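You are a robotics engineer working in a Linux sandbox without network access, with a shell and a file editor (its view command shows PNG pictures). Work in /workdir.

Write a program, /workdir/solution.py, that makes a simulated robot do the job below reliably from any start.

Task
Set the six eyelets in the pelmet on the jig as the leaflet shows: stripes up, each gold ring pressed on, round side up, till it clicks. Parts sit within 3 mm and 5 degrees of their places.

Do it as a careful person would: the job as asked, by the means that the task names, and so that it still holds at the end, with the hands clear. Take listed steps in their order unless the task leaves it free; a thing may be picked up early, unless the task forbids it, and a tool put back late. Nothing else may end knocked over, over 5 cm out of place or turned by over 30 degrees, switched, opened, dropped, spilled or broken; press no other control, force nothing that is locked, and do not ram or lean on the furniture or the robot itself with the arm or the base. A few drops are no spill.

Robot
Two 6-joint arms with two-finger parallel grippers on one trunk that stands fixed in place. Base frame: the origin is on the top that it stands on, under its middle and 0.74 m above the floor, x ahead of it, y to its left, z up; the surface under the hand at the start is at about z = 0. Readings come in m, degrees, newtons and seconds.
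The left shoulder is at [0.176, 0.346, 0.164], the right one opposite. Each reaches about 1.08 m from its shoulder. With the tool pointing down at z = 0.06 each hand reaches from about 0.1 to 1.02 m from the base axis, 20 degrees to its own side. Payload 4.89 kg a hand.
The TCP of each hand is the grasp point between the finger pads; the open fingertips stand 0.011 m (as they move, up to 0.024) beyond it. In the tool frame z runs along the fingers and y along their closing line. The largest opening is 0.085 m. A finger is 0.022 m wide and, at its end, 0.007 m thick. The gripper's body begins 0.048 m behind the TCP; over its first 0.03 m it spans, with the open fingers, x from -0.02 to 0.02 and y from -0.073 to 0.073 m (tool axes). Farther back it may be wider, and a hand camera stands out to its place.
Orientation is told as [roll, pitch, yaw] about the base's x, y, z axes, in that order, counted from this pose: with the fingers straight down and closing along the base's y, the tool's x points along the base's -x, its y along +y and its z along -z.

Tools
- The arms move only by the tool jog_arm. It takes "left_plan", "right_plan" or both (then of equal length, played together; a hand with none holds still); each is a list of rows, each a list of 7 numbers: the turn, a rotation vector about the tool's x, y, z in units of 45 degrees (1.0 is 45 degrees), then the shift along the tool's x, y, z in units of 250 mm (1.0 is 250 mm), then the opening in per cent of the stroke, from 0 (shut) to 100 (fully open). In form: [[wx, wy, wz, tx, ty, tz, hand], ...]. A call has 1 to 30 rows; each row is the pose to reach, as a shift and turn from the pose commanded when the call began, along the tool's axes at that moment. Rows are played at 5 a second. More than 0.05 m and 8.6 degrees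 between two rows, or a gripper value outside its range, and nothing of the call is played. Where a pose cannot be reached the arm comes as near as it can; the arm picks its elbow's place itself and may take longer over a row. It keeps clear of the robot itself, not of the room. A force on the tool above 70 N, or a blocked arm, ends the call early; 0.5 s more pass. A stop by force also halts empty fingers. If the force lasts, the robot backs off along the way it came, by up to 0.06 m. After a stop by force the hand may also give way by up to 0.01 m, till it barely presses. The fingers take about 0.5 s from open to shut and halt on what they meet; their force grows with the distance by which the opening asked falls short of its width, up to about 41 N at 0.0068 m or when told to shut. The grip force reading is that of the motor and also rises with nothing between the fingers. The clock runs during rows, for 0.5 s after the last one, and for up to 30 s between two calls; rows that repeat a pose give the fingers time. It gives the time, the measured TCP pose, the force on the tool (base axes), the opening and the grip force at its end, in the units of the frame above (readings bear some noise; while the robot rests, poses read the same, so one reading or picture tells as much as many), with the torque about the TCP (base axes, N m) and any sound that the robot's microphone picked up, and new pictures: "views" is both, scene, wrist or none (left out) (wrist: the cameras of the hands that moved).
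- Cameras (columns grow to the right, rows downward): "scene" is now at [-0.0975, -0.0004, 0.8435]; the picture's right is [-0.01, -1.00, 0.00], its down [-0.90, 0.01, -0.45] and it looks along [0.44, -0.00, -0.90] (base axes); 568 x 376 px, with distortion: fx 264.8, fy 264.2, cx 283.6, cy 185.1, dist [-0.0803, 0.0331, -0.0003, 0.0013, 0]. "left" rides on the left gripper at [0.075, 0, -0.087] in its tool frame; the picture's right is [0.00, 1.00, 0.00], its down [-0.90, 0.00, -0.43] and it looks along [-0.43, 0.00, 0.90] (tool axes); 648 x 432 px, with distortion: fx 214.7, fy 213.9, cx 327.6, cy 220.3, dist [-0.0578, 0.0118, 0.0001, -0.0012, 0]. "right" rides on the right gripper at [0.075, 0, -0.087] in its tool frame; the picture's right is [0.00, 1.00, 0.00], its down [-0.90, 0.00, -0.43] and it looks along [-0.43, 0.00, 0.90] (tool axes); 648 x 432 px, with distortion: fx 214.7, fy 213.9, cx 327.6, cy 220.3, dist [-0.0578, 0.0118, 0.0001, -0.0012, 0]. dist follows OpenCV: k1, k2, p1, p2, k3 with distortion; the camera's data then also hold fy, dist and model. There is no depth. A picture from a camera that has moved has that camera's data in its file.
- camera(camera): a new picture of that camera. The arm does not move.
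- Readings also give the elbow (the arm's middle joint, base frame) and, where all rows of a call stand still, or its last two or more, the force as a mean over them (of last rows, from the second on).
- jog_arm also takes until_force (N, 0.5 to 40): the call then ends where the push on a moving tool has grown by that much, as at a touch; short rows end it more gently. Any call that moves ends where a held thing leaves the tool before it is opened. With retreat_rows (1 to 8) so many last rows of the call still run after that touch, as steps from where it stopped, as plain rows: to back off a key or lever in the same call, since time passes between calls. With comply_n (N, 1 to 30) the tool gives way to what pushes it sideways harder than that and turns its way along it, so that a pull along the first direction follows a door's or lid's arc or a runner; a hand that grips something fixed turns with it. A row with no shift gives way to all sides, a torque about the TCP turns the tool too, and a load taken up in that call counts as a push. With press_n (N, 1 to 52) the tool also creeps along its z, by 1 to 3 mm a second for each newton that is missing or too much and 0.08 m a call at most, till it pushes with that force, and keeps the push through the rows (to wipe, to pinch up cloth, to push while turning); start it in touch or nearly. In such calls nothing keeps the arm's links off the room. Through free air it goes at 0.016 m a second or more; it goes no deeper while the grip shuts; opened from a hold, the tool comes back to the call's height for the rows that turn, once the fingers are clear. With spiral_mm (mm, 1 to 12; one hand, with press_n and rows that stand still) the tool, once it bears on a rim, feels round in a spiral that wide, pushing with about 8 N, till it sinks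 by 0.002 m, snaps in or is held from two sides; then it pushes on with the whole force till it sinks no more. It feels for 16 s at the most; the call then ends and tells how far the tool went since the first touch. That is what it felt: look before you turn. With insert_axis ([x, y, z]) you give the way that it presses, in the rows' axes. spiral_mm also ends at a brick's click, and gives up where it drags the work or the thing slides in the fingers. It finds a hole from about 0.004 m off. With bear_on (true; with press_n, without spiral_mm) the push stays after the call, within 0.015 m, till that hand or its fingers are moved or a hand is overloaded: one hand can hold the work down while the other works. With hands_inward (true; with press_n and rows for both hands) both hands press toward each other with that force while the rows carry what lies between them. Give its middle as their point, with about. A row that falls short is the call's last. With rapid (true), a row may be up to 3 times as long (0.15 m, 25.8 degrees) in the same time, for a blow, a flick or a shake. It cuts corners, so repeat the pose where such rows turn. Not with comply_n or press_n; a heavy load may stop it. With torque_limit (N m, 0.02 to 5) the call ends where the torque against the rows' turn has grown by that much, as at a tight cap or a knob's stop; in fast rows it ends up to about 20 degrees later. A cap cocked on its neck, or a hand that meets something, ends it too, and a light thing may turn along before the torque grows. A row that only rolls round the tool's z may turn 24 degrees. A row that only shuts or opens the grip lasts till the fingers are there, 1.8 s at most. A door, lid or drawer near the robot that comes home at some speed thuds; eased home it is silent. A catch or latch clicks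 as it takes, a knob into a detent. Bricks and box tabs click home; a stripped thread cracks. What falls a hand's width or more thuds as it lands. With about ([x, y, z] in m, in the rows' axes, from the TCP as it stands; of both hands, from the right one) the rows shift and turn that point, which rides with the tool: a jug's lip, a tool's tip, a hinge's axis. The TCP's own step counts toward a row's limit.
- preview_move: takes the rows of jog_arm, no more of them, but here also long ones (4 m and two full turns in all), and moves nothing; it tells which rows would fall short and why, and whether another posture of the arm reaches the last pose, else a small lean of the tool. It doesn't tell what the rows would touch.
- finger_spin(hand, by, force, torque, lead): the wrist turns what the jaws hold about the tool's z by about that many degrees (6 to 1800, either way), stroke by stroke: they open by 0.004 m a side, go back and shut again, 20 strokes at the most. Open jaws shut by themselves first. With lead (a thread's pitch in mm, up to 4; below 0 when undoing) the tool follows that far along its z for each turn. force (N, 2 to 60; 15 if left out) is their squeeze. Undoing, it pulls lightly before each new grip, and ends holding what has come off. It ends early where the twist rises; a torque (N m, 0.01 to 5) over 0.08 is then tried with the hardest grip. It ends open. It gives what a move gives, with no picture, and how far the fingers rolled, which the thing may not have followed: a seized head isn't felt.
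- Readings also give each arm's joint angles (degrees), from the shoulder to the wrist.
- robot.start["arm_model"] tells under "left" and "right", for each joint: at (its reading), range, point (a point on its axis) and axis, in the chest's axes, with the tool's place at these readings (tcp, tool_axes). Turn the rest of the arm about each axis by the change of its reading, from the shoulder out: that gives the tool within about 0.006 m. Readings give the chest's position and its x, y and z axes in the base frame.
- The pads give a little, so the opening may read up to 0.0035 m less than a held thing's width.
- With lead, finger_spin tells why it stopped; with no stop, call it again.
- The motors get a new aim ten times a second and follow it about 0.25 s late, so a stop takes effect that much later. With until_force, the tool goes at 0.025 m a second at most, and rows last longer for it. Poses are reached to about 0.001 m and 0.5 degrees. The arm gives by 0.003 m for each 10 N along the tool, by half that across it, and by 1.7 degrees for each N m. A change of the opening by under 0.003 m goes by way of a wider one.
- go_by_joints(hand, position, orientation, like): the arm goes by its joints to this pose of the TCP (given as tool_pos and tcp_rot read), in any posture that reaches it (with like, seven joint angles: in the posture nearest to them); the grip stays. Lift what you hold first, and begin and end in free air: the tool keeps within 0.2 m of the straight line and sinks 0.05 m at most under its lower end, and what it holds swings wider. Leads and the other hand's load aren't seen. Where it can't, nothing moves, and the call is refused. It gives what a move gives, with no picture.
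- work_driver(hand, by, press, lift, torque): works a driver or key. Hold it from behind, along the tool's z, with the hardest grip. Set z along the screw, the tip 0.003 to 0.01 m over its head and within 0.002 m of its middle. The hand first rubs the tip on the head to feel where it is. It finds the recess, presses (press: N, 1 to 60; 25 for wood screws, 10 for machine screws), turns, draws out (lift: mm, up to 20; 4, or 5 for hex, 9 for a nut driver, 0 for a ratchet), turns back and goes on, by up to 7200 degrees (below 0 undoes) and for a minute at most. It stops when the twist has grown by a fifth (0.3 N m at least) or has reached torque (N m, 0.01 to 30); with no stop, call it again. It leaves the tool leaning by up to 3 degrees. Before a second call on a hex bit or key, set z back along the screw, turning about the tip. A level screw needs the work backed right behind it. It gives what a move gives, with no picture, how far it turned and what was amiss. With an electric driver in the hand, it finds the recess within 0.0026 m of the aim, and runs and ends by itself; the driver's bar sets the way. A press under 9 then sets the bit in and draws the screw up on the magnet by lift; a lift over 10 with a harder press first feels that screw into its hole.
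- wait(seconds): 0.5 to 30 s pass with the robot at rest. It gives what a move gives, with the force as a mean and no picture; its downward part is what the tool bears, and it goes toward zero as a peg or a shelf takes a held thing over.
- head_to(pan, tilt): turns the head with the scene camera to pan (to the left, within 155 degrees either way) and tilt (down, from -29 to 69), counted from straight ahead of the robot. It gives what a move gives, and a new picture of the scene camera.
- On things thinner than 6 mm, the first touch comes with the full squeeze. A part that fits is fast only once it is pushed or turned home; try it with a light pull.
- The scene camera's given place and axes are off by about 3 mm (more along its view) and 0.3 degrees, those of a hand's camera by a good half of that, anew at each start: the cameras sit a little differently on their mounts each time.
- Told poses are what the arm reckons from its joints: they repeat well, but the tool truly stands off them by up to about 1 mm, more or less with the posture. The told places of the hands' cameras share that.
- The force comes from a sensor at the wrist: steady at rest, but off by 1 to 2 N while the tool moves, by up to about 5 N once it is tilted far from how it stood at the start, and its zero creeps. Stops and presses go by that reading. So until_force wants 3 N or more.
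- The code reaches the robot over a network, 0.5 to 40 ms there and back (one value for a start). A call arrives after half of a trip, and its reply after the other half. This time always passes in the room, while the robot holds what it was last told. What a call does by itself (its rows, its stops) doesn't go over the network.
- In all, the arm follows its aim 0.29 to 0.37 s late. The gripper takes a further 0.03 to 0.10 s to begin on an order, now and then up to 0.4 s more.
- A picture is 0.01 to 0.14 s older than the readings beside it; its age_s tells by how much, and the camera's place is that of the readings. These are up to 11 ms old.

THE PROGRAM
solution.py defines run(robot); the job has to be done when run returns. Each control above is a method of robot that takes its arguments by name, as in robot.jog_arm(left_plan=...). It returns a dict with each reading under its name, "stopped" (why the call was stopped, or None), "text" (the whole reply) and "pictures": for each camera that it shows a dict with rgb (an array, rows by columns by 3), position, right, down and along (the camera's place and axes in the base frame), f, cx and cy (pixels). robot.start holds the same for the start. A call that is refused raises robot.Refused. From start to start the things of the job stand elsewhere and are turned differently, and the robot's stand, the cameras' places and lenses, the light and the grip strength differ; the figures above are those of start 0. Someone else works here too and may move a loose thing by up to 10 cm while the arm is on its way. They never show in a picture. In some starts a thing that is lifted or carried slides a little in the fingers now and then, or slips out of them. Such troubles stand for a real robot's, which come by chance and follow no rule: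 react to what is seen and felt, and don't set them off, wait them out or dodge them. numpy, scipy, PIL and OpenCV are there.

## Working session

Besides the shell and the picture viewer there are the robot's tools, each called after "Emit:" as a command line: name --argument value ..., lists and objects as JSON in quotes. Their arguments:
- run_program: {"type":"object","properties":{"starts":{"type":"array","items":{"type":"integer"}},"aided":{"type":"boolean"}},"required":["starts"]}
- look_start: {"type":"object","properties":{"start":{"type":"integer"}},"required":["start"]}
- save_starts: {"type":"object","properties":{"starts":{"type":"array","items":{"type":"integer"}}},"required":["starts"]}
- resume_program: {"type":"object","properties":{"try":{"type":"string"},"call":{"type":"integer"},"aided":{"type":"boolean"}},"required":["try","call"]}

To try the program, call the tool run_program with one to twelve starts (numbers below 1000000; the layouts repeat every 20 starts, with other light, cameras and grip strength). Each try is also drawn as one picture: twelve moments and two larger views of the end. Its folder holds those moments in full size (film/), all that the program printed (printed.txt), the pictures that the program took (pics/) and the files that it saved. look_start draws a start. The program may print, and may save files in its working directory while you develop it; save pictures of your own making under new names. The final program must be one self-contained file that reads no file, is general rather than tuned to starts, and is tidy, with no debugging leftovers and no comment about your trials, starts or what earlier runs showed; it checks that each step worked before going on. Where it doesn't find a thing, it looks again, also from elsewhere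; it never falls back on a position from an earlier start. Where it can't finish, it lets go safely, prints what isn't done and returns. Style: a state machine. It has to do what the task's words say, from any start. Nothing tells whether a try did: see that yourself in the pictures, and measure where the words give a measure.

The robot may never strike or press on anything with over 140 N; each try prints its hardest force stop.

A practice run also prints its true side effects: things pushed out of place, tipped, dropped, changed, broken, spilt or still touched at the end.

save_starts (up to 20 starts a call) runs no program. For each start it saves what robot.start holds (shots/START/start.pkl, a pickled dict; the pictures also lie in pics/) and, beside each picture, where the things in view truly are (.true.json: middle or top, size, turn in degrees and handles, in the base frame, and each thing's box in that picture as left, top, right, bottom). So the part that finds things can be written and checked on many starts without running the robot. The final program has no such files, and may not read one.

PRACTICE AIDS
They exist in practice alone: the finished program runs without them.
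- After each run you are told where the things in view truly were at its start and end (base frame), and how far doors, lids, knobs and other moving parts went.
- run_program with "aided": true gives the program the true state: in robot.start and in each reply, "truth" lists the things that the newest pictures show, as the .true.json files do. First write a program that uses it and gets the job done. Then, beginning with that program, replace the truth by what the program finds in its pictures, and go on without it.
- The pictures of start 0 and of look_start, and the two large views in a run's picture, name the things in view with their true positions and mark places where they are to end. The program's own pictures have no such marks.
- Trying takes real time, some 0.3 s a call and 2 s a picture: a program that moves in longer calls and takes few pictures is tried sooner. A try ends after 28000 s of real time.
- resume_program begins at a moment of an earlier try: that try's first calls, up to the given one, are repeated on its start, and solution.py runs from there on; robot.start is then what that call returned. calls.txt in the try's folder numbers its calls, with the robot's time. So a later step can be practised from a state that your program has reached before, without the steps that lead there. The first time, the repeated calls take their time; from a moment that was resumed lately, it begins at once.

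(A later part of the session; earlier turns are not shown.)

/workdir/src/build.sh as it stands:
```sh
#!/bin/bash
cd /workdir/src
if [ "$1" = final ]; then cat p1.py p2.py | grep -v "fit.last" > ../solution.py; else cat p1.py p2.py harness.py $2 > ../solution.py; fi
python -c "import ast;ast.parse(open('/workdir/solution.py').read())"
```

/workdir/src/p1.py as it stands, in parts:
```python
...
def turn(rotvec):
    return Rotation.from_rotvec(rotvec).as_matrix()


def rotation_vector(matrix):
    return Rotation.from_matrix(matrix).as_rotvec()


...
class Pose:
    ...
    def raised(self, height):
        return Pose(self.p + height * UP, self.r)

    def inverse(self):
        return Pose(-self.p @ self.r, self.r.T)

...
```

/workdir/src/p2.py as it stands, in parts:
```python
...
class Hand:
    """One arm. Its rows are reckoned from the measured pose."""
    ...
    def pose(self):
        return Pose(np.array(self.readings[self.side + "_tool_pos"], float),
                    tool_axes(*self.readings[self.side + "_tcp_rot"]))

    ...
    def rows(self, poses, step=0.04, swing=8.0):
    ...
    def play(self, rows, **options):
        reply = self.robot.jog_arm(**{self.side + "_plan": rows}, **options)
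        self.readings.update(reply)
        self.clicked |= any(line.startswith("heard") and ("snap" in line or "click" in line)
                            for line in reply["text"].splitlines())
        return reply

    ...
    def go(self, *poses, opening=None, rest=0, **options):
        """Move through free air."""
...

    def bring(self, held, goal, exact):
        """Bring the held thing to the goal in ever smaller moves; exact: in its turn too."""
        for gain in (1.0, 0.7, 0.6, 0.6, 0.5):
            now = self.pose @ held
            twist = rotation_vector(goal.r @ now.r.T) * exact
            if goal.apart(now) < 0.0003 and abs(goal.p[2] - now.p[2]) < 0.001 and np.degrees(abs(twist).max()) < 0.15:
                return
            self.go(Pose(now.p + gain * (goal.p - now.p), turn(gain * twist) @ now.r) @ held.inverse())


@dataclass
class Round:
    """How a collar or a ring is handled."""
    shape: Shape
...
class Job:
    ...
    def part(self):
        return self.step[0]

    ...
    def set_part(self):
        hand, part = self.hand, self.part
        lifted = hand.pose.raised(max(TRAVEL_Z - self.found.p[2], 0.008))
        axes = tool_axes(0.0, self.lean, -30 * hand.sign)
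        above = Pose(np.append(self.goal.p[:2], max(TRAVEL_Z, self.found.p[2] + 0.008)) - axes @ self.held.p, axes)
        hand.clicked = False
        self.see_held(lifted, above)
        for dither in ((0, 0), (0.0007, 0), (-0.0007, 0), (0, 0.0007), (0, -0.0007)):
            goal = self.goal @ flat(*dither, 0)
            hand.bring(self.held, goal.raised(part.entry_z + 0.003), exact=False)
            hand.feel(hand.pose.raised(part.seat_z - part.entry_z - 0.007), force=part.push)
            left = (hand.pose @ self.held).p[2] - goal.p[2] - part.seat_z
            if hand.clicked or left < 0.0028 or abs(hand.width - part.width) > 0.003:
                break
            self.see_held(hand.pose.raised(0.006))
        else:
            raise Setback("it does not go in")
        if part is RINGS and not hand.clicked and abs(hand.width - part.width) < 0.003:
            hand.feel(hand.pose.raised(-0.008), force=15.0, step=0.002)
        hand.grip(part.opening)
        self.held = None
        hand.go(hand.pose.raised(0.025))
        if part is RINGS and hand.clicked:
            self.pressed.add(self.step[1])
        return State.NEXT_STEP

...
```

View /workdir/runs/012_start0/film.png

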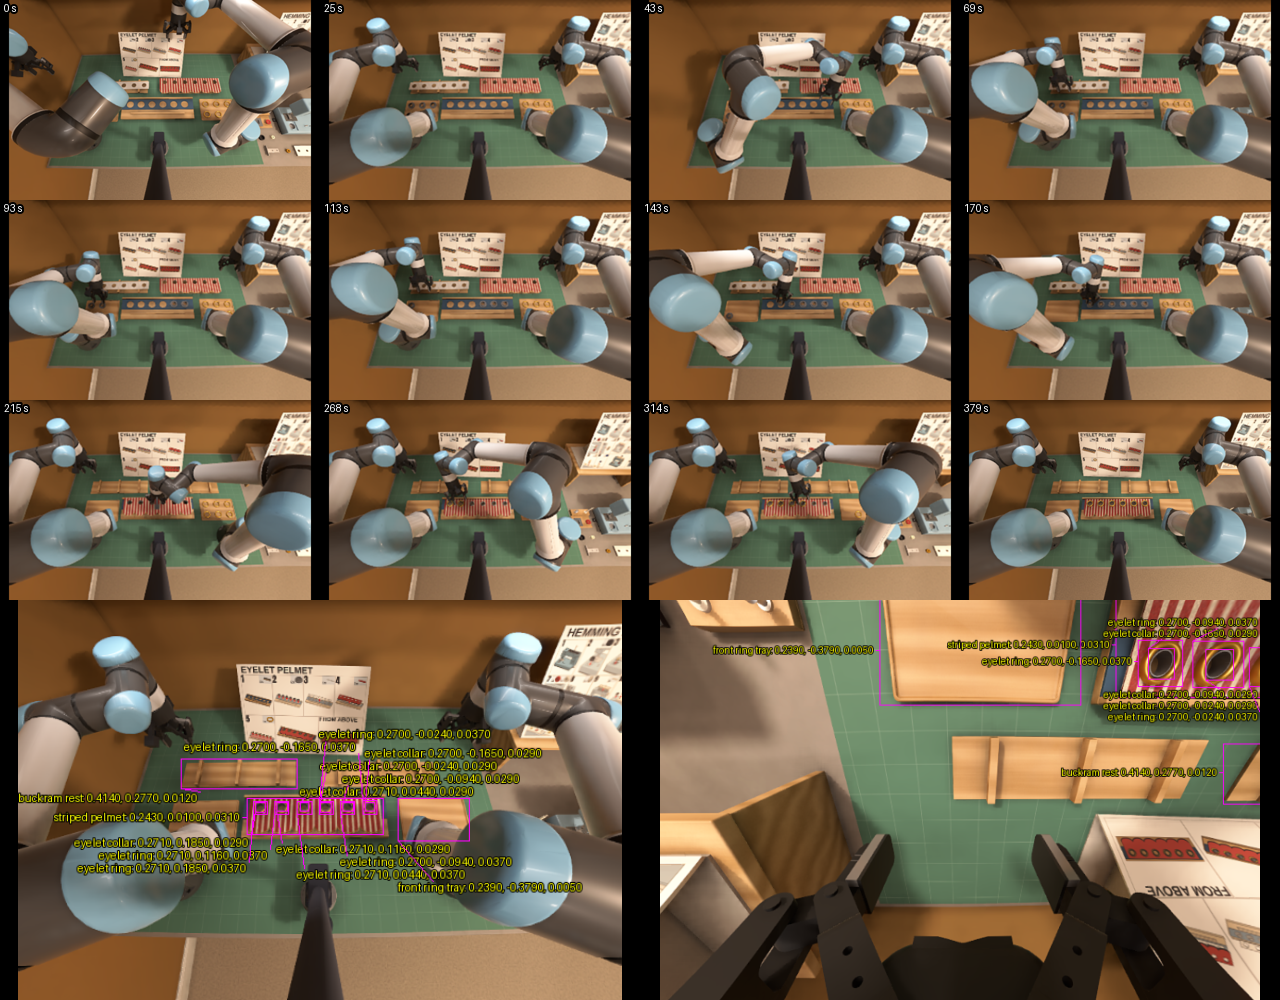

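```bash
cd /workdir/runs/012_start0; grep FEEL log.txt; sed -n 18,36p log.txt | cut -c1-260; grep -n "strip" log.txt | cut -c1-200
```

```text
   FEEL set_part:collar1 [ 0.  -0.   0.5] held [-13.   -0.4  32.7] click False
   FEEL set_part:collar2 [-0.3  0.2  0.7] held [-13.1  -0.6  32.6] click False
   FEEL set_part:collar3 [-0.3  0.8  2.2] held [-14.6  -0.3  33.3] click False
   FEEL set_part:collar4 [ 0.5 -0.5  0.2] held [-15.   -0.4  34.7] click False
   FEEL set_part:collar5 [-0.  -0.5  0.2] held [-13.5  -0.7  33.8] click False
   FEEL set_part:collar6 [ 0.6 -0.6 -0. ] held [-13.8  -0.2  33.5] click False
   FEEL lay_sheet:strip [ 0.3  0.  13.7] held [ 0.3 -0.5 19.7] click False
   FEEL lay_sheet:pelmet [ 0.1  0.2 10.8] held [ 0.2 -0.9 20. ] click False
   FEEL set_part:ring6 [ 0.5 -0.2 -0.2] held [-8.8 -1.1 24.8] click True
   FEEL set_part:ring5 [-0.1 -0.1  2. ] held [-8.  -0.3 23.1] click True
   FEEL set_part:ring4 [-0.1 -0.7  1.1] held [-8.2 -0.5 24.3] click True
   FEEL set_part:ring3 [0.1 0.1 0.4] held [-9.2 -0.5 25.9] click True
   FEEL set_part:ring2 [-0.2 -0.5  0.8] held [-8.7 -0.9 25.3] click True
   FEEL set_part:ring1 [ 0.3 -0.1  0.5] held [-9.4 -0.7 25.8] click True
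18 t46.4 pick_part:collar1 prev {} l [0.3403, 0.34, 0.1094] [-0.1, 30.3, 0.1] w0.0605 F[0.2, 0.0, 0.3] 
19 t48.3 pick_part:collar1 jog_ {'views': 'wrist'} l [0.2743, 0.2969, 0.0781] [0.3, 30.0, -29.6] w0.0524 F[0.2, 1.8, 0.7]  PIC12
20 t50.7 pick_part:collar1 jog_ {'until_force': 5.0} l [0.2762, 0.2977, 0.0402] [-0.2, 29.9, -30.2] w0.0443 F[0.7, 1.4, 1.6] 
21 t51.9 pick_part:collar1 jog_ {} l [0.2762, 0.2977, 0.0402] [-0.2, 29.9, -30.2] w0.0301 F[0.8, 1.0, 1.2] 
22 t55.7 set_part:collar1 jog_ {'views': 'wrist'} l [0.274, -0.1685, 0.0839] [0.2, 30.0, -29.8] w0.0301 F[0.3, 1.4, 0.7]  PIC13
23 t56.5 set_part:collar1 jog_ {} l [0.274, -0.1676, 0.0626] [0.2, 30.0, -29.8] w0.0301 F[0.4, 1.6, 0.9] 
24 t57.3 set_part:collar1 jog_ {} l [0.2742, -0.1685, 0.0626] [0.2, 30.0, -29.8] w0.0301 F[0.0, 1.3, 1.1] 
25 t58.1 set_part:collar1 jog_ {} l [0.2742, -0.1685, 0.0626] [0.2, 30.0, -29.8] w0.0301 F[0.1, 1.0, 0.9] 
26 t58.9 set_part:collar1 jog_ {} l [0.2731, -0.1676, 0.0627] [0.2, 30.0, -29.8] w0.0301 F[0.2, 1.0, 1.3] 
27 t59.7 set_part:collar1 jog_ {} l [0.2731, -0.1676, 0.0626] [0.2, 30.0, -29.8] w0.0301 F[0.0, 0.7, 1.0] 
28 t61.3 set_part:collar1 jog_ {'until_force': 4.0} l [0.2739, -0.168, 0.0553] [0.1, 30.0, -29.8] w0.0301 F[0.6, 1.1, 1.2] 
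   FEEL set_part:collar1 [ 0.  -0.   0.5] held [-13.   -0.4  32.7] click False
29 t62.5 set_part:collar1 jog_ {} l [0.2739, -0.168, 0.0553] [0.1, 30.0, -29.8] w0.045 F[0.8, 1.1, 0.8] 
30 t63.2 set_part:collar1 jog_ {} l [0.2736, -0.1683, 0.0803] [0.1, 29.9, -29.8] w0.045 F[-0.2, 1.3, 0.4] 
31 t64.4 check_pocket:collar1 jog_ {'views': 'wrist'} l [0.2736, -0.1674, 0.0823] [0.1, 29.9, -29.8] w0.0608 F[0.3, 0.8, 0.0]  PIC14
32 t65.9 check_pocket:collar2 jog_ {'views': 'wrist'} l [0.2739, -0.0984, 0.0812] [-0.2, 30.4, -30.4] w0.0608 F[0.3, 0.2, 0.7]  PIC15
33 t69.3 find_part:collar2 jog_ {'views': 'wrist'} l [0.3395, 0.34, 0.1095] [-0.2, 30.0, 0.0] w0.0608 F[0.4, 0.1, 0.5]  PIC16
34 t69.3 pick_part:collar2 prev {} l [0.3395, 0.34, 0.1095] [-0.2, 30.0, 0.0] w0.0608 F[0.4, 0.1, 0.5] 
35 t71.7 pick_part:collar2 jog_ {'views': 'wrist'} l [0.2043, 0.2969, 0.0781] [0.1, 30.0, -40.0] w0.0527 F[0.8, 1.2, 1.0]  PIC17
117:111 t175.2 check_sheet:strip jog_ {'views': 'wrist'} l [0.2697, 0.0096, 0.1053] [-0.1, 0.1, -0.1] w0.0542 F[0.3, 0.5, 0.1]  PIC40
118:112 t177.6 find_sheet:strip jog_ {'views': 'wrist'} l [0.3899, 0.2499, 0.1501] [-0.1, 0.0, -0.2] w0.0542 F[0.8, 0.4, 0.0]  PIC41
119:113 t179.9 pick_sheet:strip jog_ {'views': 'wrist'} l [0.4135, 0.276, 0.0834] [0.4, -0.6, 0.3] w0.0542 F[0.6, 0.7, 0.6]  PIC42
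120:114 t181.2 pick_sheet:strip jog_ {} l [0.4136, 0.2759, 0.0546] [-0.1, 0.0, 0.3] w0.0542 F[0.3, 0.3, 0.3] 
121:115 t182.6 pick_sheet:strip jog_ {'until_force': 4.0} l [0.4138, 0.2763, 0.0435] [-0.1, 0.0, 0.3] w0.0542 F[0.2, 0.4, 0.6] 
122:116 t183.8 pick_sheet:strip jog_ {} l [0.4138, 0.2762, 0.0434] [-0.1, 0.0, 0.3] w0.0381 F[0.3, 0.4, 0.8] 
123:117 t186.6 lay_sheet:strip jog_ {'views': 'wrist'} l [0.2704, 0.0087, 0.0726] [-0.1, 0.0, -0.1] w0.0381 F[0.7, 0.2, 0.4]  PIC43
124:118 t187.4 lay_sheet:strip jog_ {} l [0.2706, 0.0097, 0.0651] [-0.1, 0.5, -0.1] w0.0381 F[0.4, 0.1, 0.0] 
125:119 t188.6 lay_sheet:strip jog_ {'views': 'wrist'} l [0.2706, 0.0097, 0.0652] [-0.1, 0.5, -0.1] w0.0381 F[0.6, -0.1, 0.1]  PIC44
126:120 t189.9 lay_sheet:strip jog_ {'until_force': 4.0} l [0.2706, 0.0098, 0.0616] [-0.1, 0.5, -0.1] w0.0381 F[0.1, -0.2, 1.8] 
127:   FEEL lay_sheet:strip [ 0.3  0.  13.7] held [ 0.3 -0.5 19.7] click False
128:121 t191.1 lay_sheet:strip jog_ {} l [0.2706, 0.0098, 0.0616] [-0.1, 0.5, -0.1] w0.0542 F[0.5, -0.2, 0.5] 
129:122 t191.9 lay_sheet:strip jog_ {} l [0.2704, 0.0099, 0.0915] [-0.1, 0.5, -0.1] w0.0542 F[0.5, 0.2, -0.5] 
130:123 t193.1 check_sheet:strip jog_ {'views': 'wrist'} l [0.2703, 0.0097, 0.105] [0.0, 0.1, -0.1] w0.0542 F[0.4, 0.5, 0.4]  PIC45
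```

```bash
cd /workdir/src; cat > x1.py <<'E'
def run(robot):
    np.set_printoptions(suppress=True, precision=1, linewidth=200)
    rd = dict(robot.start); rd['arm_model']={'left':{'point':[[.06,.42,0]]}}; rd['chest position']=[0,0,0]
    h = Hand(robot, 'left', rd); h.opening = 0
    p0 = h.pose.p; c = np.zeros(3); out = []
    def mv(*ds, **k):
        nonlocal c
        h.play(h.rows([Pose(h.pose.p + np.array(d) * 1e-3, h.pose.r) for d in ds], k.pop('step', .04)), **k); c = c + ds[-1]
        out.append(f"{ds} cmd {c} meas-cmd {(h.pose.p - p0) * 1e3 - c} {rd['left_tcp_rot']}")
    for ax in (0, 1):
        for s in [1] * 5 + [-1] * 7 + [1] * 2: mv(tuple(np.eye(3)[ax].__mul__(.3 * s).tolist()))
    for d in ((5,0,0),(-5,0,0),(0,5,0),(0,-5,0),(0,0,5),(0,0,5)): mv(d, (0,0,0))
    for d in ((.3,0),(.3,0),(-.3,0),(-.3,0),(0,.3),(0,.3),(0,-.3),(0,-.3)): mv((*d,6), (*d,3), (*d,0))
    for k in range(3): mv((0,0,0))
    print('\n'.join(out))
E
cat p1.py p2.py x1.py > ../solution.py
```

```text
(no output)
```

Emit:
resume_program --try "012_start0" --call 22

```text
start 0: the program ran to its end; ended at 96 s after 45 calls; force stops 0; side effects: ey back5 is still touched; picture: runs/013_start0/film.png
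truly, at the start (base frame, m): buckram strip middle [0.414, 0.277, 0.025], turned -90.0 degrees; striped pelmet middle [0.409, -0.215, 0.026], turned -90.0 degrees; eyelet collar middle [0.197, 0.446, 0.014], turned -89.0 degrees; eyelet collar middle [0.198, 0.373, 0.014], turned -89.0 degrees; eyelet collar middle [0.2, 0.3, 0.014], turned -89.0 degrees; eyelet collar middle [0.269, 0.447, 0.014], turned -89.0 degrees; eyelet collar middle [0.27, 0.374, 0.014], turned -89.0 degrees; eyelet collar middle [0.272, 0.301, 0.014], turned -89.0 degrees; eyelet ring middle [0.204, -0.306, 0.009], turned -91.0 degrees; eyelet ring middle [0.203, -0.379, 0.009], turned -91.0 degrees; eyelet ring middle [0.276, -0.306, 0.009], turned -91.0 degrees; eyelet ring middle [0.275, -0.379, 0.009], turned -91.0 degrees; eyelet ring middle [0.275, -0.452, 0.009], turned -91.0 degrees; leaflet middle [0.595, 0.045, 0.133], turned -92.0 degrees; pelmet rest middle [0.41, -0.215, 0.012], turned -90.0 degrees; back ring tray middle [0.234, 0.374, 0.005], turned -89.0 degrees
truly, at the end (base frame, m): buckram strip middle [0.414, 0.277, 0.025], turned -90.0 degrees; striped pelmet middle [0.409, -0.215, 0.026], turned -90.0 degrees; eyelet collar middle [0.197, 0.446, 0.014], turned -89.0 degrees; eyelet collar middle [0.27, -0.166, 0.058], turned -89.0 degrees; eyelet ring middle [0.204, -0.306, 0.009], turned -91.0 degrees; eyelet ring middle [0.203, -0.379, 0.009], turned -91.0 degrees; eyelet ring middle [0.203, -0.452, 0.009], turned -91.0 degrees; eyelet ring middle [0.276, -0.306, 0.009], turned -91.0 degrees; eyelet ring middle [0.275, -0.379, 0.009], turned -91.0 degrees; eyelet ring middle [0.275, -0.452, 0.009], turned -91.0 degrees; pelmet rest middle [0.41, -0.215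, 0.012], turned -90.0 degrees; eyelet setting jig middle [0.245, 0.01, 0.019], turned -90.0 degrees; front ring tray middle [0.239, -0.379, 0.005], turned -91.0 degrees; thread guide post middle [0.21, -0.62, 0.027], turned -90.0 degrees; leaflet middle [0.595, 0.045, 0.133], turned -92.0 degrees; spool pin middle [0.21, -0.69, 0.051], turned -90.0 degrees
-cmd [-0.1 -0.3 -0.2] [0.2, 30.0, -29.8]
((0.0, 0.3, 0.0),) cmd [-0.   1.5  0. ] meas-cmd [-0.1  0.4 -0.4] [0.2, 30.0, -29.8]
((-0.0, -0.3, -0.0),) cmd [-0.   1.2  0. ] meas-cmd [-0.1  0.7 -0.5] [0.2, 30.0, -29.8]
((-0.0, -0.3, -0.0),) cmd [-0.   0.9  0. ] meas-cmd [-0.1 -0.  -0.6] [0.2, 30.0, -29.8]
((-0.0, -0.3, -0.0),) cmd [-0.   0.6  0. ] meas-cmd [-0.1  0.3 -0.5] [0.2, 30.0, -29.8]
((-0.0, -0.3, -0.0),) cmd [-0.   0.3  0. ] meas-cmd [-0.1  0.6 -0.5] [0.2, 30.0, -29.8]
((-0.0, -0.3, -0.0),) cmd [-0. -0.  0.] meas-cmd [-0.2  0.  -0.5] [0.2, 30.0, -29.8]
((-0.0, -0.3, -0.0),) cmd [-0.  -0.3  0. ] meas-cmd [-0.2  0.3 -0.5] [0.2, 30.0, -29.8]
((-0.0, -0.3, -0.0),) cmd [-0.  -0.6  0. ] meas-cmd [ 0.  -0.5  0.5] [0.2, 30.0, -29.8]
((0.0, 0.3, 0.0),) cmd [-0.  -0.3  0. ] meas-cmd [-0.1  0.2  0.3] [0.2, 30.0, -29.8]
((0.0, 0.3, 0.0),) cmd [-0. -0.  0.] meas-cmd [-0.1 -0.1  0.4] [0.2, 30.0, -29.8]
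((5, 0, 0), (0, 0, 0)) cmd [-0. -0.  0.] meas-cmd [ 0.3 -0.1  0.2] [0.2, 30.0, -29.8]
((-5, 0, 0), (0, 0, 0)) cmd [-0. -0.  0.] meas-cmd [-0.2 -0.2  0.2] [0.2, 30.0, -29.8]
((0, 5, 0), (0, 0, 0)) cmd [-0. -0.  0.] meas-cmd [-0.2 -0.1 -0.1] [0.2, 30.0, -29.8]
((0, -5, 0), (0, 0, 0)) cmd [-0. -0.  0.] meas-cmd [ 0.  -0.3  0. ] [0.1, 30.0, -29.8]
((0, 0, 5), (0, 0, 0)) cmd [-0. -0.  0.] meas-cmd [-0.1 -0.2  0. ] [0.2, 30.0, -29.8]
((0, 0, 5), (0, 0, 0)) cmd [-0. -0.  0.] meas-cmd [-0.1 -0.2  0. ] [0.2, 30.0, -29.8]
((0.3, 0, 6), (0.3, 0, 3), (0.3, 0, 0)) cmd [ 0.3 -0.   0. ] meas-cmd [ 0.2 -0.1  0.1] [0.2, 30.0, -29.8]
((0.3, 0, 6), (0.3, 0, 3), (0.3, 0, 0)) cmd [ 0.6 -0.   0. ] meas-cmd [-0.1 -0.1  0. ] [0.2, 30.0, -29.8]
((-0.3, 0, 6), (-0.3, 0, 3), (-0.3, 0, 0)) cmd [ 0.3 -0.   0. ] meas-cmd [0.1 0.1 0.2] [0.2, 30.0, -29.8]
((-0.3, 0, 6), (-0.3, 0, 3), (-0.3, 0, 0)) cmd [-0. -0.  0.] meas-cmd [0.3 0.2 0.3] [0.2, 30.0, -29.8]
((0, 0.3, 6), (0, 0.3, 3), (0, 0.3, 0)) cmd [-0.   0.3  0. ] meas-cmd [ 0.2 -0.   0.3] [0.2, 30.0, -29.8]
((0, 0.3, 6), (0, 0.3, 3), (0, 0.3, 0)) cmd [-0.   0.6  0. ] meas-cmd [ 0.1 -0.2  0.3] [0.2, 30.0, -29.8]
((0, -0.3, 6), (0, -0.3, 3), (0, -0.3, 0)) cmd [-0.   0.3  0. ] meas-cmd [-0.3  0.5 -0.1] [0.2, 30.0, -29.8]
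((0, -0.3, 6), (0, -0.3, 3), (0, -0.3, 0)) cmd [-0. -0.  0.] meas-cmd [-0.1 -0.1  0.3] [0.2, 30.0, -29.8]
((0, 0, 0),) cmd [-0. -0.  0.] meas-cmd [-0.1 -0.1  0.4] [0.2, 30.0, -29.8]
((0, 0, 0),) cmd [-0. -0.  0.] meas-cmd [-0.1 -0.1  0.3] [0.2, 30.0, -29.8]
((0, 0, 0),) cmd [-0. -0.  0.] meas-cmd [-0.1 -0.1  0.3] [0.2, 30.0, -29.8]
```

```bash
cd /workdir; head -30 runs/013*/printed.txt
```

```text
((0.3, 0.0, 0.0),) cmd [0.3 0.  0. ] meas-cmd [-0.3 -0.1 -0.1] [0.2, 30.0, -29.8]
((0.3, 0.0, 0.0),) cmd [0.6 0.  0. ] meas-cmd [-0.6  0.  -0.1] [0.2, 30.0, -29.8]
((0.3, 0.0, 0.0),) cmd [0.9 0.  0. ] meas-cmd [ 0.1 -0.2  0.1] [0.2, 30.0, -29.8]
((0.3, 0.0, 0.0),) cmd [1.2 0.  0. ] meas-cmd [-0.2 -0.2  0.1] [0.2, 30.0, -29.8]
((0.3, 0.0, 0.0),) cmd [1.5 0.  0. ] meas-cmd [-0.5 -0.3  0.1] [0.2, 30.0, -29.8]
((-0.3, -0.0, -0.0),) cmd [1.2 0.  0. ] meas-cmd [-0.2 -0.3  0.1] [0.2, 30.0, -29.8]
((-0.3, -0.0, -0.0),) cmd [0.9 0.  0. ] meas-cmd [ 0.1 -0.3  0.1] [0.2, 30.0, -29.8]
((-0.3, -0.0, -0.0),) cmd [0.6 0.  0. ] meas-cmd [ 0.4 -0.3  0.1] [0.2, 30.0, -29.8]
((-0.3, -0.0, -0.0),) cmd [0.3 0.  0. ] meas-cmd [-0.2  0.  -0.2] [0.2, 30.0, -29.8]
((-0.3, -0.0, -0.0),) cmd [-0.  0.  0.] meas-cmd [ 0.1  0.  -0.2] [0.2, 30.0, -29.8]
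((-0.3, -0.0, -0.0),) cmd [-0.3  0.   0. ] meas-cmd [ 0.4  0.1 -0.2] [0.2, 30.0, -29.8]
((-0.3, -0.0, -0.0),) cmd [-0.6  0.   0. ] meas-cmd [ 0.6  0.  -0.2] [0.2, 30.0, -29.8]
((0.3, 0.0, 0.0),) cmd [-0.3  0.   0. ] meas-cmd [ 0.4  0.  -0.2] [0.2, 30.0, -29.8]
((0.3, 0.0, 0.0),) cmd [-0.  0.  0.] meas-cmd [ 0.   0.1 -0.2] [0.2, 30.0, -29.8]
((0.0, 0.3, 0.0),) cmd [-0.   0.3  0. ] meas-cmd [ 0.1 -0.3 -0.2] [0.2, 30.0, -29.8]
((0.0, 0.3, 0.0),) cmd [-0.   0.6  0. ] meas-cmd [ 0.   0.3 -0.2] [0.2, 30.0, -29.8]
((0.0, 0.3, 0.0),) cmd [-0.   0.9  0. ] meas-cmd [-0.1  0.1 -0.2] [0.2, 30.0, -29.8]
((0.0, 0.3, 0.0),) cmd [-0.   1.2  0. ] meas-cmd [-0.1 -0.3 -0.2] [0.2, 30.0, -29.8]
((0.0, 0.3, 0.0),) cmd [-0.   1.5  0. ] meas-cmd [-0.1  0.4 -0.4] [0.2, 30.0, -29.8]
((-0.0, -0.3, -0.0),) cmd [-0.   1.2  0. ] meas-cmd [-0.1  0.7 -0.5] [0.2, 30.0, -29.8]
((-0.0, -0.3, -0.0),) cmd [-0.   0.9  0. ] meas-cmd [-0.1 -0.  -0.6] [0.2, 30.0, -29.8]
((-0.0, -0.3, -0.0),) cmd [-0.   0.6  0. ] meas-cmd [-0.1  0.3 -0.5] [0.2, 30.0, -29.8]
((-0.0, -0.3, -0.0),) cmd [-0.   0.3  0. ] meas-cmd [-0.1  0.6 -0.5] [0.2, 30.0, -29.8]
((-0.0, -0.3, -0.0),) cmd [-0. -0.  0.] meas-cmd [-0.2  0.  -0.5] [0.2, 30.0, -29.8]
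((-0.0, -0.3, -0.0),) cmd [-0.  -0.3  0. ] meas-cmd [-0.2  0.3 -0.5] [0.2, 30.0, -29.8]
((-0.0, -0.3, -0.0),) cmd [-0.  -0.6  0. ] meas-cmd [ 0.  -0.5  0.5] [0.2, 30.0, -29.8]
((0.0, 0.3, 0.0),) cmd [-0.  -0.3  0. ] meas-cmd [-0.1  0.2  0.3] [0.2, 30.0, -29.8]
((0.0, 0.3, 0.0),) cmd [-0. -0.  0.] meas-cmd [-0.1 -0.1  0.4] [0.2, 30.0, -29.8]
((5, 0, 0), (0, 0, 0)) cmd [-0. -0.  0.] meas-cmd [ 0.3 -0.1  0.2] [0.2, 30.0, -29.8]
((-5, 0, 0), (0, 0, 0)) cmd [-0. -0.  0.] meas-cmd [-0.2 -0.2  0.2] [0.2, 30.0, -29.8]
```

```bash
cd /workdir/src; python - <<'E'
s=open('p2.py').read()
a=s.index('    def bring(self'); b=s.index('@dataclass\nclass Round')
s=s[:a]+'''    def bring(self, held, goal, exact):
        """Bring the held thing down to the goal; exact: in its turn too.

        The arm ignores very small orders, so each correction rides on a step downward.
        """
        for gain, height in ((1.0, 0.004), (0.6, 0.002), (0.4, 0.0)):
            now = self.pose @ held
            twist = rotation_vector(goal.r @ now.r.T) * exact
            place = np.append((now.p + gain * (goal.p - now.p))[:2], goal.p[2] + height)
            self.go(Pose(place, turn(gain * twist) @ now.r) @ held.inverse())


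'''+s[b:]
s=s.replace("goal.raised(part.entry_z + 0.003), exact=False)","goal.raised(part.entry_z + 0.0025), exact=False)")
open('p2.py','w').write(s)
E
./build.sh dev
```

```text
(no output)
```

Emit:
run_program --starts '[1,3,6,8,9,10]' --aided true

```text
start 1: the program ran to its end; ended at 384 s after 233 calls; force stops 0; side effects: none; picture: runs/014_start1/film.png
truly, at the start (base frame, m): buckram strip middle [0.414, 0.257, 0.025], turned -93.0 degrees; striped pelmet middle [0.409, -0.215, 0.026], turned -90.0 degrees; eyelet collar middle [0.216, 0.39, 0.014], turned -90.0 degrees; eyelet collar middle [0.216, 0.317, 0.014], turned -90.0 degrees; eyelet collar middle [0.288, 0.463, 0.014], turned -90.0 degrees; eyelet collar middle [0.288, 0.39, 0.014], turned -90.0 degrees; eyelet collar middle [0.288, 0.317, 0.014], turned -90.0 degrees; eyelet ring middle [0.198, -0.301, 0.009], turned -86.0 degrees; eyelet ring middle [0.202, -0.374, 0.009], turned -86.0 degrees; eyelet ring middle [0.207, -0.447, 0.009], turned -86.0 degrees; eyelet ring middle [0.27, -0.297, 0.009], turned -86.0 degrees; eyelet ring middle [0.274, -0.37, 0.009], turned -86.0 degrees; eyelet ring middle [0.279, -0.443, 0.009], turned -86.0 degrees; leaflet middle [0.588, 0.05, 0.133], turned -90.0 degrees; pelmet rest middle [0.41, -0.215, 0.012], turned -90.0 degrees; buckram rest middle [0.414, 0.257, 0.012], turned -93.0 degrees
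truly, at the end (base frame, m): buckram strip middle [0.271, 0.01, 0.029], turned -90.0 degrees; striped pelmet middle [0.243, 0.011, 0.031], turned -90.0 degrees; eyelet collar middle [0.27, 0.186, 0.029], turned -135.0 degrees; eyelet collar middle [0.27, -0.095, 0.029], turned -108.0 degrees; eyelet collar middle [0.27, -0.024, 0.029], turned -97.0 degrees; eyelet collar middle [0.27, 0.116, 0.029], turned -131.0 degrees; eyelet collar middle [0.27, 0.046, 0.029], turned -112.0 degrees; eyelet collar middle [0.271, -0.164, 0.029], turned -96.0 degrees; eyelet ring middle [0.27, -0.024, 0.037], turned -74.0 degrees; eyelet ring middle [0.271, -0.164, 0.037], turned -46.0 degrees; eyelet ring middle [0.27, 0.186, 0.037], turned -87.0 degrees; eyelet ring middle [0.27, -0.095, 0.037], turned -50.0 degrees; buckram rest middle [0.414, 0.257, 0.012], turned -93.0 degrees; back ring tray middle [0.252, 0.39, 0.005], turned -90.0 degrees; front ring tray middle [0.238, -0.372, 0.005], turned -86.0 degrees; pelmet rest middle [0.41, -0.215, 0.012], turned -90.0 degrees
call 91 collar 6: it is no longer where it was seen
call 96 collar 6: it is no longer where it was seen
END t 383.6 calls 233 finished True {('collar 6', 'fetch'): 3, ('collar 6', 'setback'): 2}

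start 3: the program ran to its end; ended at 385 s after 227 calls; force stops 0; side effects: none; picture: runs/014_start3/film.png
truly, at the start (base frame, m): buckram strip middle [0.41, 0.235, 0.025], turned -90.0 degrees; striped pelmet middle [0.419, -0.259, 0.026], turned -92.0 degrees; eyelet collar middle [0.211, 0.458, 0.014], turned -89.0 degrees; eyelet collar middle [0.213, 0.385, 0.014], turned -89.0 degrees; eyelet collar middle [0.214, 0.312, 0.014], turned -89.0 degrees; eyelet collar middle [0.283, 0.459, 0.014], turned -89.0 degrees; eyelet collar middle [0.285, 0.386, 0.014], turned -89.0 degrees; eyelet collar middle [0.286, 0.313, 0.014], turned -89.0 degrees; eyelet ring middle [0.213, -0.304, 0.009], turned -93.0 degrees; eyelet ring middle [0.209, -0.377, 0.009], turned -93.0 degrees; eyelet ring middle [0.204, -0.45, 0.009], turned -93.0 degrees; eyelet ring middle [0.284, -0.308, 0.009], turned -93.0 degrees; eyelet ring middle [0.28, -0.381, 0.009], turned -93.0 degrees; eyelet ring middle [0.276, -0.454, 0.009], turned -93.0 degrees; leaflet middle [0.611, -0.033, 0.133], turned -89.0 degrees; buckram rest middle [0.41, 0.235, 0.012], turned -90.0 degrees
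truly, at the end (base frame, m): buckram strip middle [0.271, 0.01, 0.029], turned -90.0 degrees; striped pelmet middle [0.243, 0.01, 0.031], turned -90.0 degrees; eyelet collar middle [0.27, 0.114, 0.029], turned -134.0 degrees; eyelet collar middle [0.27, 0.045, 0.029], turned -106.0 degrees; eyelet collar middle [0.271, -0.095, 0.029], turned -84.0 degrees; eyelet collar middle [0.27, 0.185, 0.029], turned -115.0 degrees; eyelet collar middle [0.27, -0.026, 0.029], turned -104.0 degrees; eyelet collar middle [0.27, -0.166, 0.029], turned -93.0 degrees; eyelet ring middle [0.27, 0.185, 0.037], turned -99.0 degrees; eyelet ring middle [0.27, -0.026, 0.037], turned -80.0 degrees; eyelet ring middle [0.27, -0.166, 0.037], turned -51.0 degrees; eyelet ring middle [0.27, 0.114, 0.037], turned -90.0 degrees; eyelet ring middle [0.27, 0.045, 0.037], turned -73.0 degrees; eyelet ring middle [0.271, -0.095, 0.037], turned -54.0 degrees; pelmet rest middle [0.42, -0.259, 0.012], turned -92.0 degrees; back ring tray middle [0.249, 0.385, 0.005], turned -89.0 degrees
END t 384.5 calls 227 finished True {}

start 6: the program ran to its end; ended at 368 s after 225 calls; force stops 0; side effects: none; picture: runs/014_start6/film.png
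truly, at the start (base frame, m): buckram strip middle [0.399, 0.242, 0.025], turned -90.0 degrees; striped pelmet middle [0.407, -0.242, 0.026], turned -91.0 degrees; eyelet collar middle [0.215, 0.303, 0.014], turned -86.0 degrees; eyelet collar middle [0.277, 0.453, 0.014], turned -86.0 degrees; eyelet collar middle [0.282, 0.38, 0.014], turned -86.0 degrees; eyelet collar middle [0.287, 0.307, 0.014], turned -86.0 degrees; eyelet ring middle [0.218, -0.285, 0.009], turned -93.0 degrees; eyelet ring middle [0.215, -0.358, 0.009], turned -93.0 degrees; eyelet ring middle [0.212, -0.431, 0.009], turned -93.0 degrees; eyelet ring middle [0.29, -0.288, 0.009], turned -93.0 degrees; eyelet ring middle [0.287, -0.361, 0.009], turned -93.0 degrees; eyelet ring middle [0.284, -0.434, 0.009], turned -93.0 degrees; leaflet middle [0.597, 0.032, 0.133], turned -86.0 degrees; buckram rest middle [0.399, 0.242, 0.012], turned -90.0 degrees; pelmet rest middle [0.408, -0.242, 0.012], turned -91.0 degrees; back ring tray middle [0.246, 0.378, 0.005], turned -86.0 degrees
truly, at the end (base frame, m): buckram strip middle [0.271, 0.011, 0.029], turned -90.0 degrees; striped pelmet middle [0.244, 0.011, 0.031], turned -90.0 degrees; eyelet collar middle [0.27, -0.025, 0.029], turned -128.0 degrees; eyelet collar middle [0.271, 0.045, 0.029], turned -85.0 degrees; eyelet collar middle [0.271, -0.165, 0.029], turned -79.0 degrees; eyelet collar middle [0.271, 0.186, 0.029], turned -127.0 degrees; eyelet collar middle [0.27, 0.115, 0.029], turned -106.0 degrees; eyelet collar middle [0.271, -0.094, 0.029], turned -90.0 degrees; eyelet ring middle [0.271, 0.186, 0.037], turned -103.0 degrees; eyelet ring middle [0.27, -0.025, 0.037], turned -85.0 degrees; eyelet ring middle [0.271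, -0.165, 0.037], turned -59.0 degrees; eyelet ring middle [0.27, 0.115, 0.037], turned -93.0 degrees; eyelet ring middle [0.271, -0.094, 0.037], turned -59.0 degrees; buckram rest middle [0.399, 0.242, 0.012], turned -90.0 degrees; front ring tray middle [0.251, -0.359, 0.005], turned -93.0 degrees; pelmet rest middle [0.408, -0.242, 0.012], turned -91.0 degrees
END t 368.4 calls 225 finished True {}

start 8: the program ran to its end; ended at 396 s after 235 calls; force stops 0; side effects: none; picture: runs/014_start8/film.png
truly, at the start (base frame, m): buckram strip middle [0.42, 0.291, 0.025], turned -88.0 degrees; striped pelmet middle [0.401, -0.215, 0.026], turned -93.0 degrees; eyelet collar middle [0.209, 0.385, 0.014], turned -77.0 degrees; eyelet collar middle [0.225, 0.314, 0.014], turned -77.0 degrees; eyelet collar middle [0.263, 0.472, 0.014], turned -77.0 degrees; eyelet collar middle [0.279, 0.401, 0.014], turned -77.0 degrees; eyelet collar middle [0.295, 0.329, 0.014], turned -77.0 degrees; eyelet ring middle [0.213, -0.37, 0.009], turned -89.0 degrees; eyelet ring middle [0.215, -0.443, 0.009], turned -89.0 degrees; eyelet ring middle [0.283, -0.295, 0.009], turned -89.0 degrees; eyelet ring middle [0.285, -0.368, 0.009], turned -89.0 degrees; eyelet ring middle [0.287, -0.441, 0.009], turned -89.0 degrees; leaflet middle [0.597, 0.017, 0.133], turned -91.0 degrees; pelmet rest middle [0.401, -0.215, 0.012], turned -93.0 degrees; buckram rest middle [0.42, 0.291, 0.012], turned -88.0 degrees; eyelet setting jig middle [0.245, 0.01, 0.019], turned -90.0 degrees
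truly, at the end (base frame, m): buckram strip middle [0.271, 0.01, 0.029], turned -90.0 degrees; striped pelmet middle [0.243, 0.01, 0.031], turned -90.0 degrees; eyelet collar middle [0.27, 0.115, 0.029], turned -123.0 degrees; eyelet collar middle [0.27, -0.026, 0.029], turned -95.0 degrees; eyelet collar middle [0.27, -0.165, 0.029], turned -76.0 degrees; eyelet collar middle [0.27, 0.185, 0.029], turned -122.0 degrees; eyelet collar middle [0.27, 0.045, 0.029], turned -103.0 degrees; eyelet collar middle [0.271, -0.095, 0.029], turned -86.0 degrees; eyelet ring middle [0.27, 0.115, 0.037], turned -98.0 degrees; eyelet ring middle [0.27, -0.026, 0.037], turned -77.0 degrees; eyelet ring middle [0.27, -0.165, 0.037], turned -51.0 degrees; eyelet ring middle [0.27, 0.185, 0.037], turned -88.0 degrees; eyelet ring middle [0.271, -0.095, 0.037], turned -53.0 degrees; buckram rest middle [0.42, 0.291, 0.012], turned -88.0 degrees; front ring tray middle [0.249, -0.369, 0.005], turned -89.0 degrees; back ring tray middle [0.244, 0.393, 0.005], turned -77.0 degrees
call 75 collar 5: it is no longer where it was seen
call 94 collar 6: it is no longer where it was seen
END t 395.6 calls 235 finished True {('collar 5', 'fetch'): 2, ('collar 6', 'fetch'): 2}

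start 9: the program ran to its end; ended at 177 s after 114 calls; force stops 0; side effects: none; picture: runs/014_start9/film.png
truly, at the start (base frame, m): buckram strip middle [0.397, 0.252, 0.025], turned -88.0 degrees; striped pelmet middle [0.396, -0.217, 0.026], turned -89.0 degrees; eyelet collar middle [0.197, 0.379, 0.014], turned -89.0 degrees; eyelet ring middle [0.2, -0.29, 0.009], turned -90.0 degrees; eyelet ring middle [0.2, -0.363, 0.009], turned -90.0 degrees; eyelet ring middle [0.201, -0.436, 0.009], turned -90.0 degrees; eyelet ring middle [0.272, -0.289, 0.009], turned -90.0 degrees; eyelet ring middle [0.272, -0.362, 0.009], turned -90.0 degrees; eyelet ring middle [0.273, -0.435, 0.009], turned -90.0 degrees; leaflet middle [0.605, -0.039, 0.133], turned -90.0 degrees; pelmet rest middle [0.396, -0.217, 0.012], turned -89.0 degrees; eyelet setting jig middle [0.245, 0.01, 0.019], turned -90.0 degrees; buckram rest middle [0.397, 0.252, 0.012], turned -88.0 degrees; front ring tray middle [0.236, -0.362, 0.005], turned -90.0 degrees
truly, at the end (base frame, m): buckram strip middle [0.397, 0.252, 0.025], turned -88.0 degrees; striped pelmet middle [0.396, -0.217, 0.026], turned -89.0 degrees; eyelet collar middle [0.196, 0.448, 0.014], turned -89.0 degrees; eyelet collar middle [0.27, -0.095, 0.029], turned -80.0 degrees; eyelet collar middle [0.27, -0.025, 0.029], turned -107.0 degrees; eyelet collar middle [0.27, -0.165, 0.029], turned -91.0 degrees; eyelet ring middle [0.2, -0.29, 0.009], turned -90.0 degrees; eyelet ring middle [0.2, -0.363, 0.009], turned -90.0 degrees; eyelet ring middle [0.201, -0.436, 0.009], turned -90.0 degrees; eyelet ring middle [0.272, -0.289, 0.009], turned -90.0 degrees; eyelet ring middle [0.272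, -0.362, 0.009], turned -90.0 degrees; eyelet ring middle [0.273, -0.435, 0.009], turned -90.0 degrees; back ring tray middle [0.233, 0.38, 0.005], turned -89.0 degrees; front ring tray middle [0.236, -0.362, 0.005], turned -90.0 degrees; pelmet rest middle [0.396, -0.217, 0.012], turned -89.0 degrees; buckram rest middle [0.397, 0.252, 0.012], turned -88.0 degrees
call 89 collar 6: it is no longer where it was seen
call 96 collar 6: the fingers did not close on it
call 99 collar 6: the left hand fell short
call 100 collar 6: the left hand fell short
call 101 collar 6: the left hand fell short
call 102 collar 6: the left hand fell short
call 103 collar 6: the left hand fell short
call 104 collar 6: the left hand fell short
call 105 collar 6: the left hand fell short
call 106 collar 6: the left hand fell short
call 107 collar 6: the left hand fell short
call 108 collar 6: the left hand fell short
call 109 collar 6: the left hand fell short
call 110 collar 6: the left hand fell short
call 111 collar 6: the left hand fell short
call 112 collar 6: the left hand fell short
call 113 collar 6: the left hand fell short
call 114 collar 6: the left hand fell short
Not done: collar 6, strip, pelmet, ring 6, ring 5, ring 4, ring 3, ring 2, ring 1
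END t 176.9 calls 114 finished False {('collar 6', 'fetch'): 2, ('collar 6', 'setback'): 17}

start 10: the program ran to its end; ended at 395 s after 240 calls; force stops 0; side effects: none; picture: runs/014_start10/film.png
truly, at the start (base frame, m): buckram strip middle [0.413, 0.247, 0.025], turned -87.0 degrees; striped pelmet middle [0.42, -0.303, 0.026], turned -90.0 degrees; eyelet collar middle [0.216, 0.475, 0.014], turned -95.0 degrees; eyelet collar middle [0.209, 0.402, 0.014], turned -95.0 degrees; eyelet collar middle [0.203, 0.329, 0.014], turned -95.0 degrees; eyelet collar middle [0.287, 0.468, 0.014], turned -95.0 degrees; eyelet collar middle [0.281, 0.396, 0.014], turned -95.0 degrees; eyelet collar middle [0.275, 0.323, 0.014], turned -95.0 degrees; eyelet ring middle [0.198, -0.283, 0.009], turned -88.0 degrees; eyelet ring middle [0.201, -0.356, 0.009], turned -88.0 degrees; eyelet ring middle [0.204, -0.428, 0.009], turned -88.0 degrees; eyelet ring middle [0.27, -0.28, 0.009], turned -88.0 degrees; eyelet ring middle [0.273, -0.353, 0.009], turned -88.0 degrees; eyelet ring middle [0.276, -0.426, 0.009], turned -88.0 degrees; leaflet middle [0.62, 0.059, 0.133], turned -89.0 degrees; pelmet rest middle [0.421, -0.303, 0.012], turned -90.0 degrees
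truly, at the end (base frame, m): buckram strip middle [0.271, 0.011, 0.029], turned -90.0 degrees; striped pelmet middle [0.243, 0.011, 0.031], turned -90.0 degrees; eyelet collar middle [0.27, 0.186, 0.029], turned -136.0 degrees; eyelet collar middle [0.27, 0.046, 0.029], turned -118.0 degrees; eyelet collar middle [0.271, -0.094, 0.029], turned -93.0 degrees; eyelet collar middle [0.27, 0.116, 0.029], turned -135.0 degrees; eyelet collar middle [0.27, -0.024, 0.029], turned -119.0 degrees; eyelet collar middle [0.271, -0.164, 0.029], turned -101.0 degrees; eyelet ring middle [0.27, 0.116, 0.037], turned -98.0 degrees; eyelet ring middle [0.27, -0.024, 0.037], turned -82.0 degrees; eyelet ring middle [0.271, -0.164, 0.037], turned -55.0 degrees; eyelet ring middle [0.27, 0.186, 0.037], turned -92.0 degrees; eyelet ring middle [0.27, 0.046, 0.037], turned -75.0 degrees; eyelet ring middle [0.271, -0.094, 0.037], turned -56.0 degrees; pelmet rest middle [0.421, -0.303, 0.012], turned -90.0 degrees; buckram rest middle [0.413, 0.247, 0.012], turned -87.0 degrees
call 220 ring 1: it is no longer where it was seen
END t 395.2 calls 240 finished True {('ring 1', 'fetch'): 2}
```

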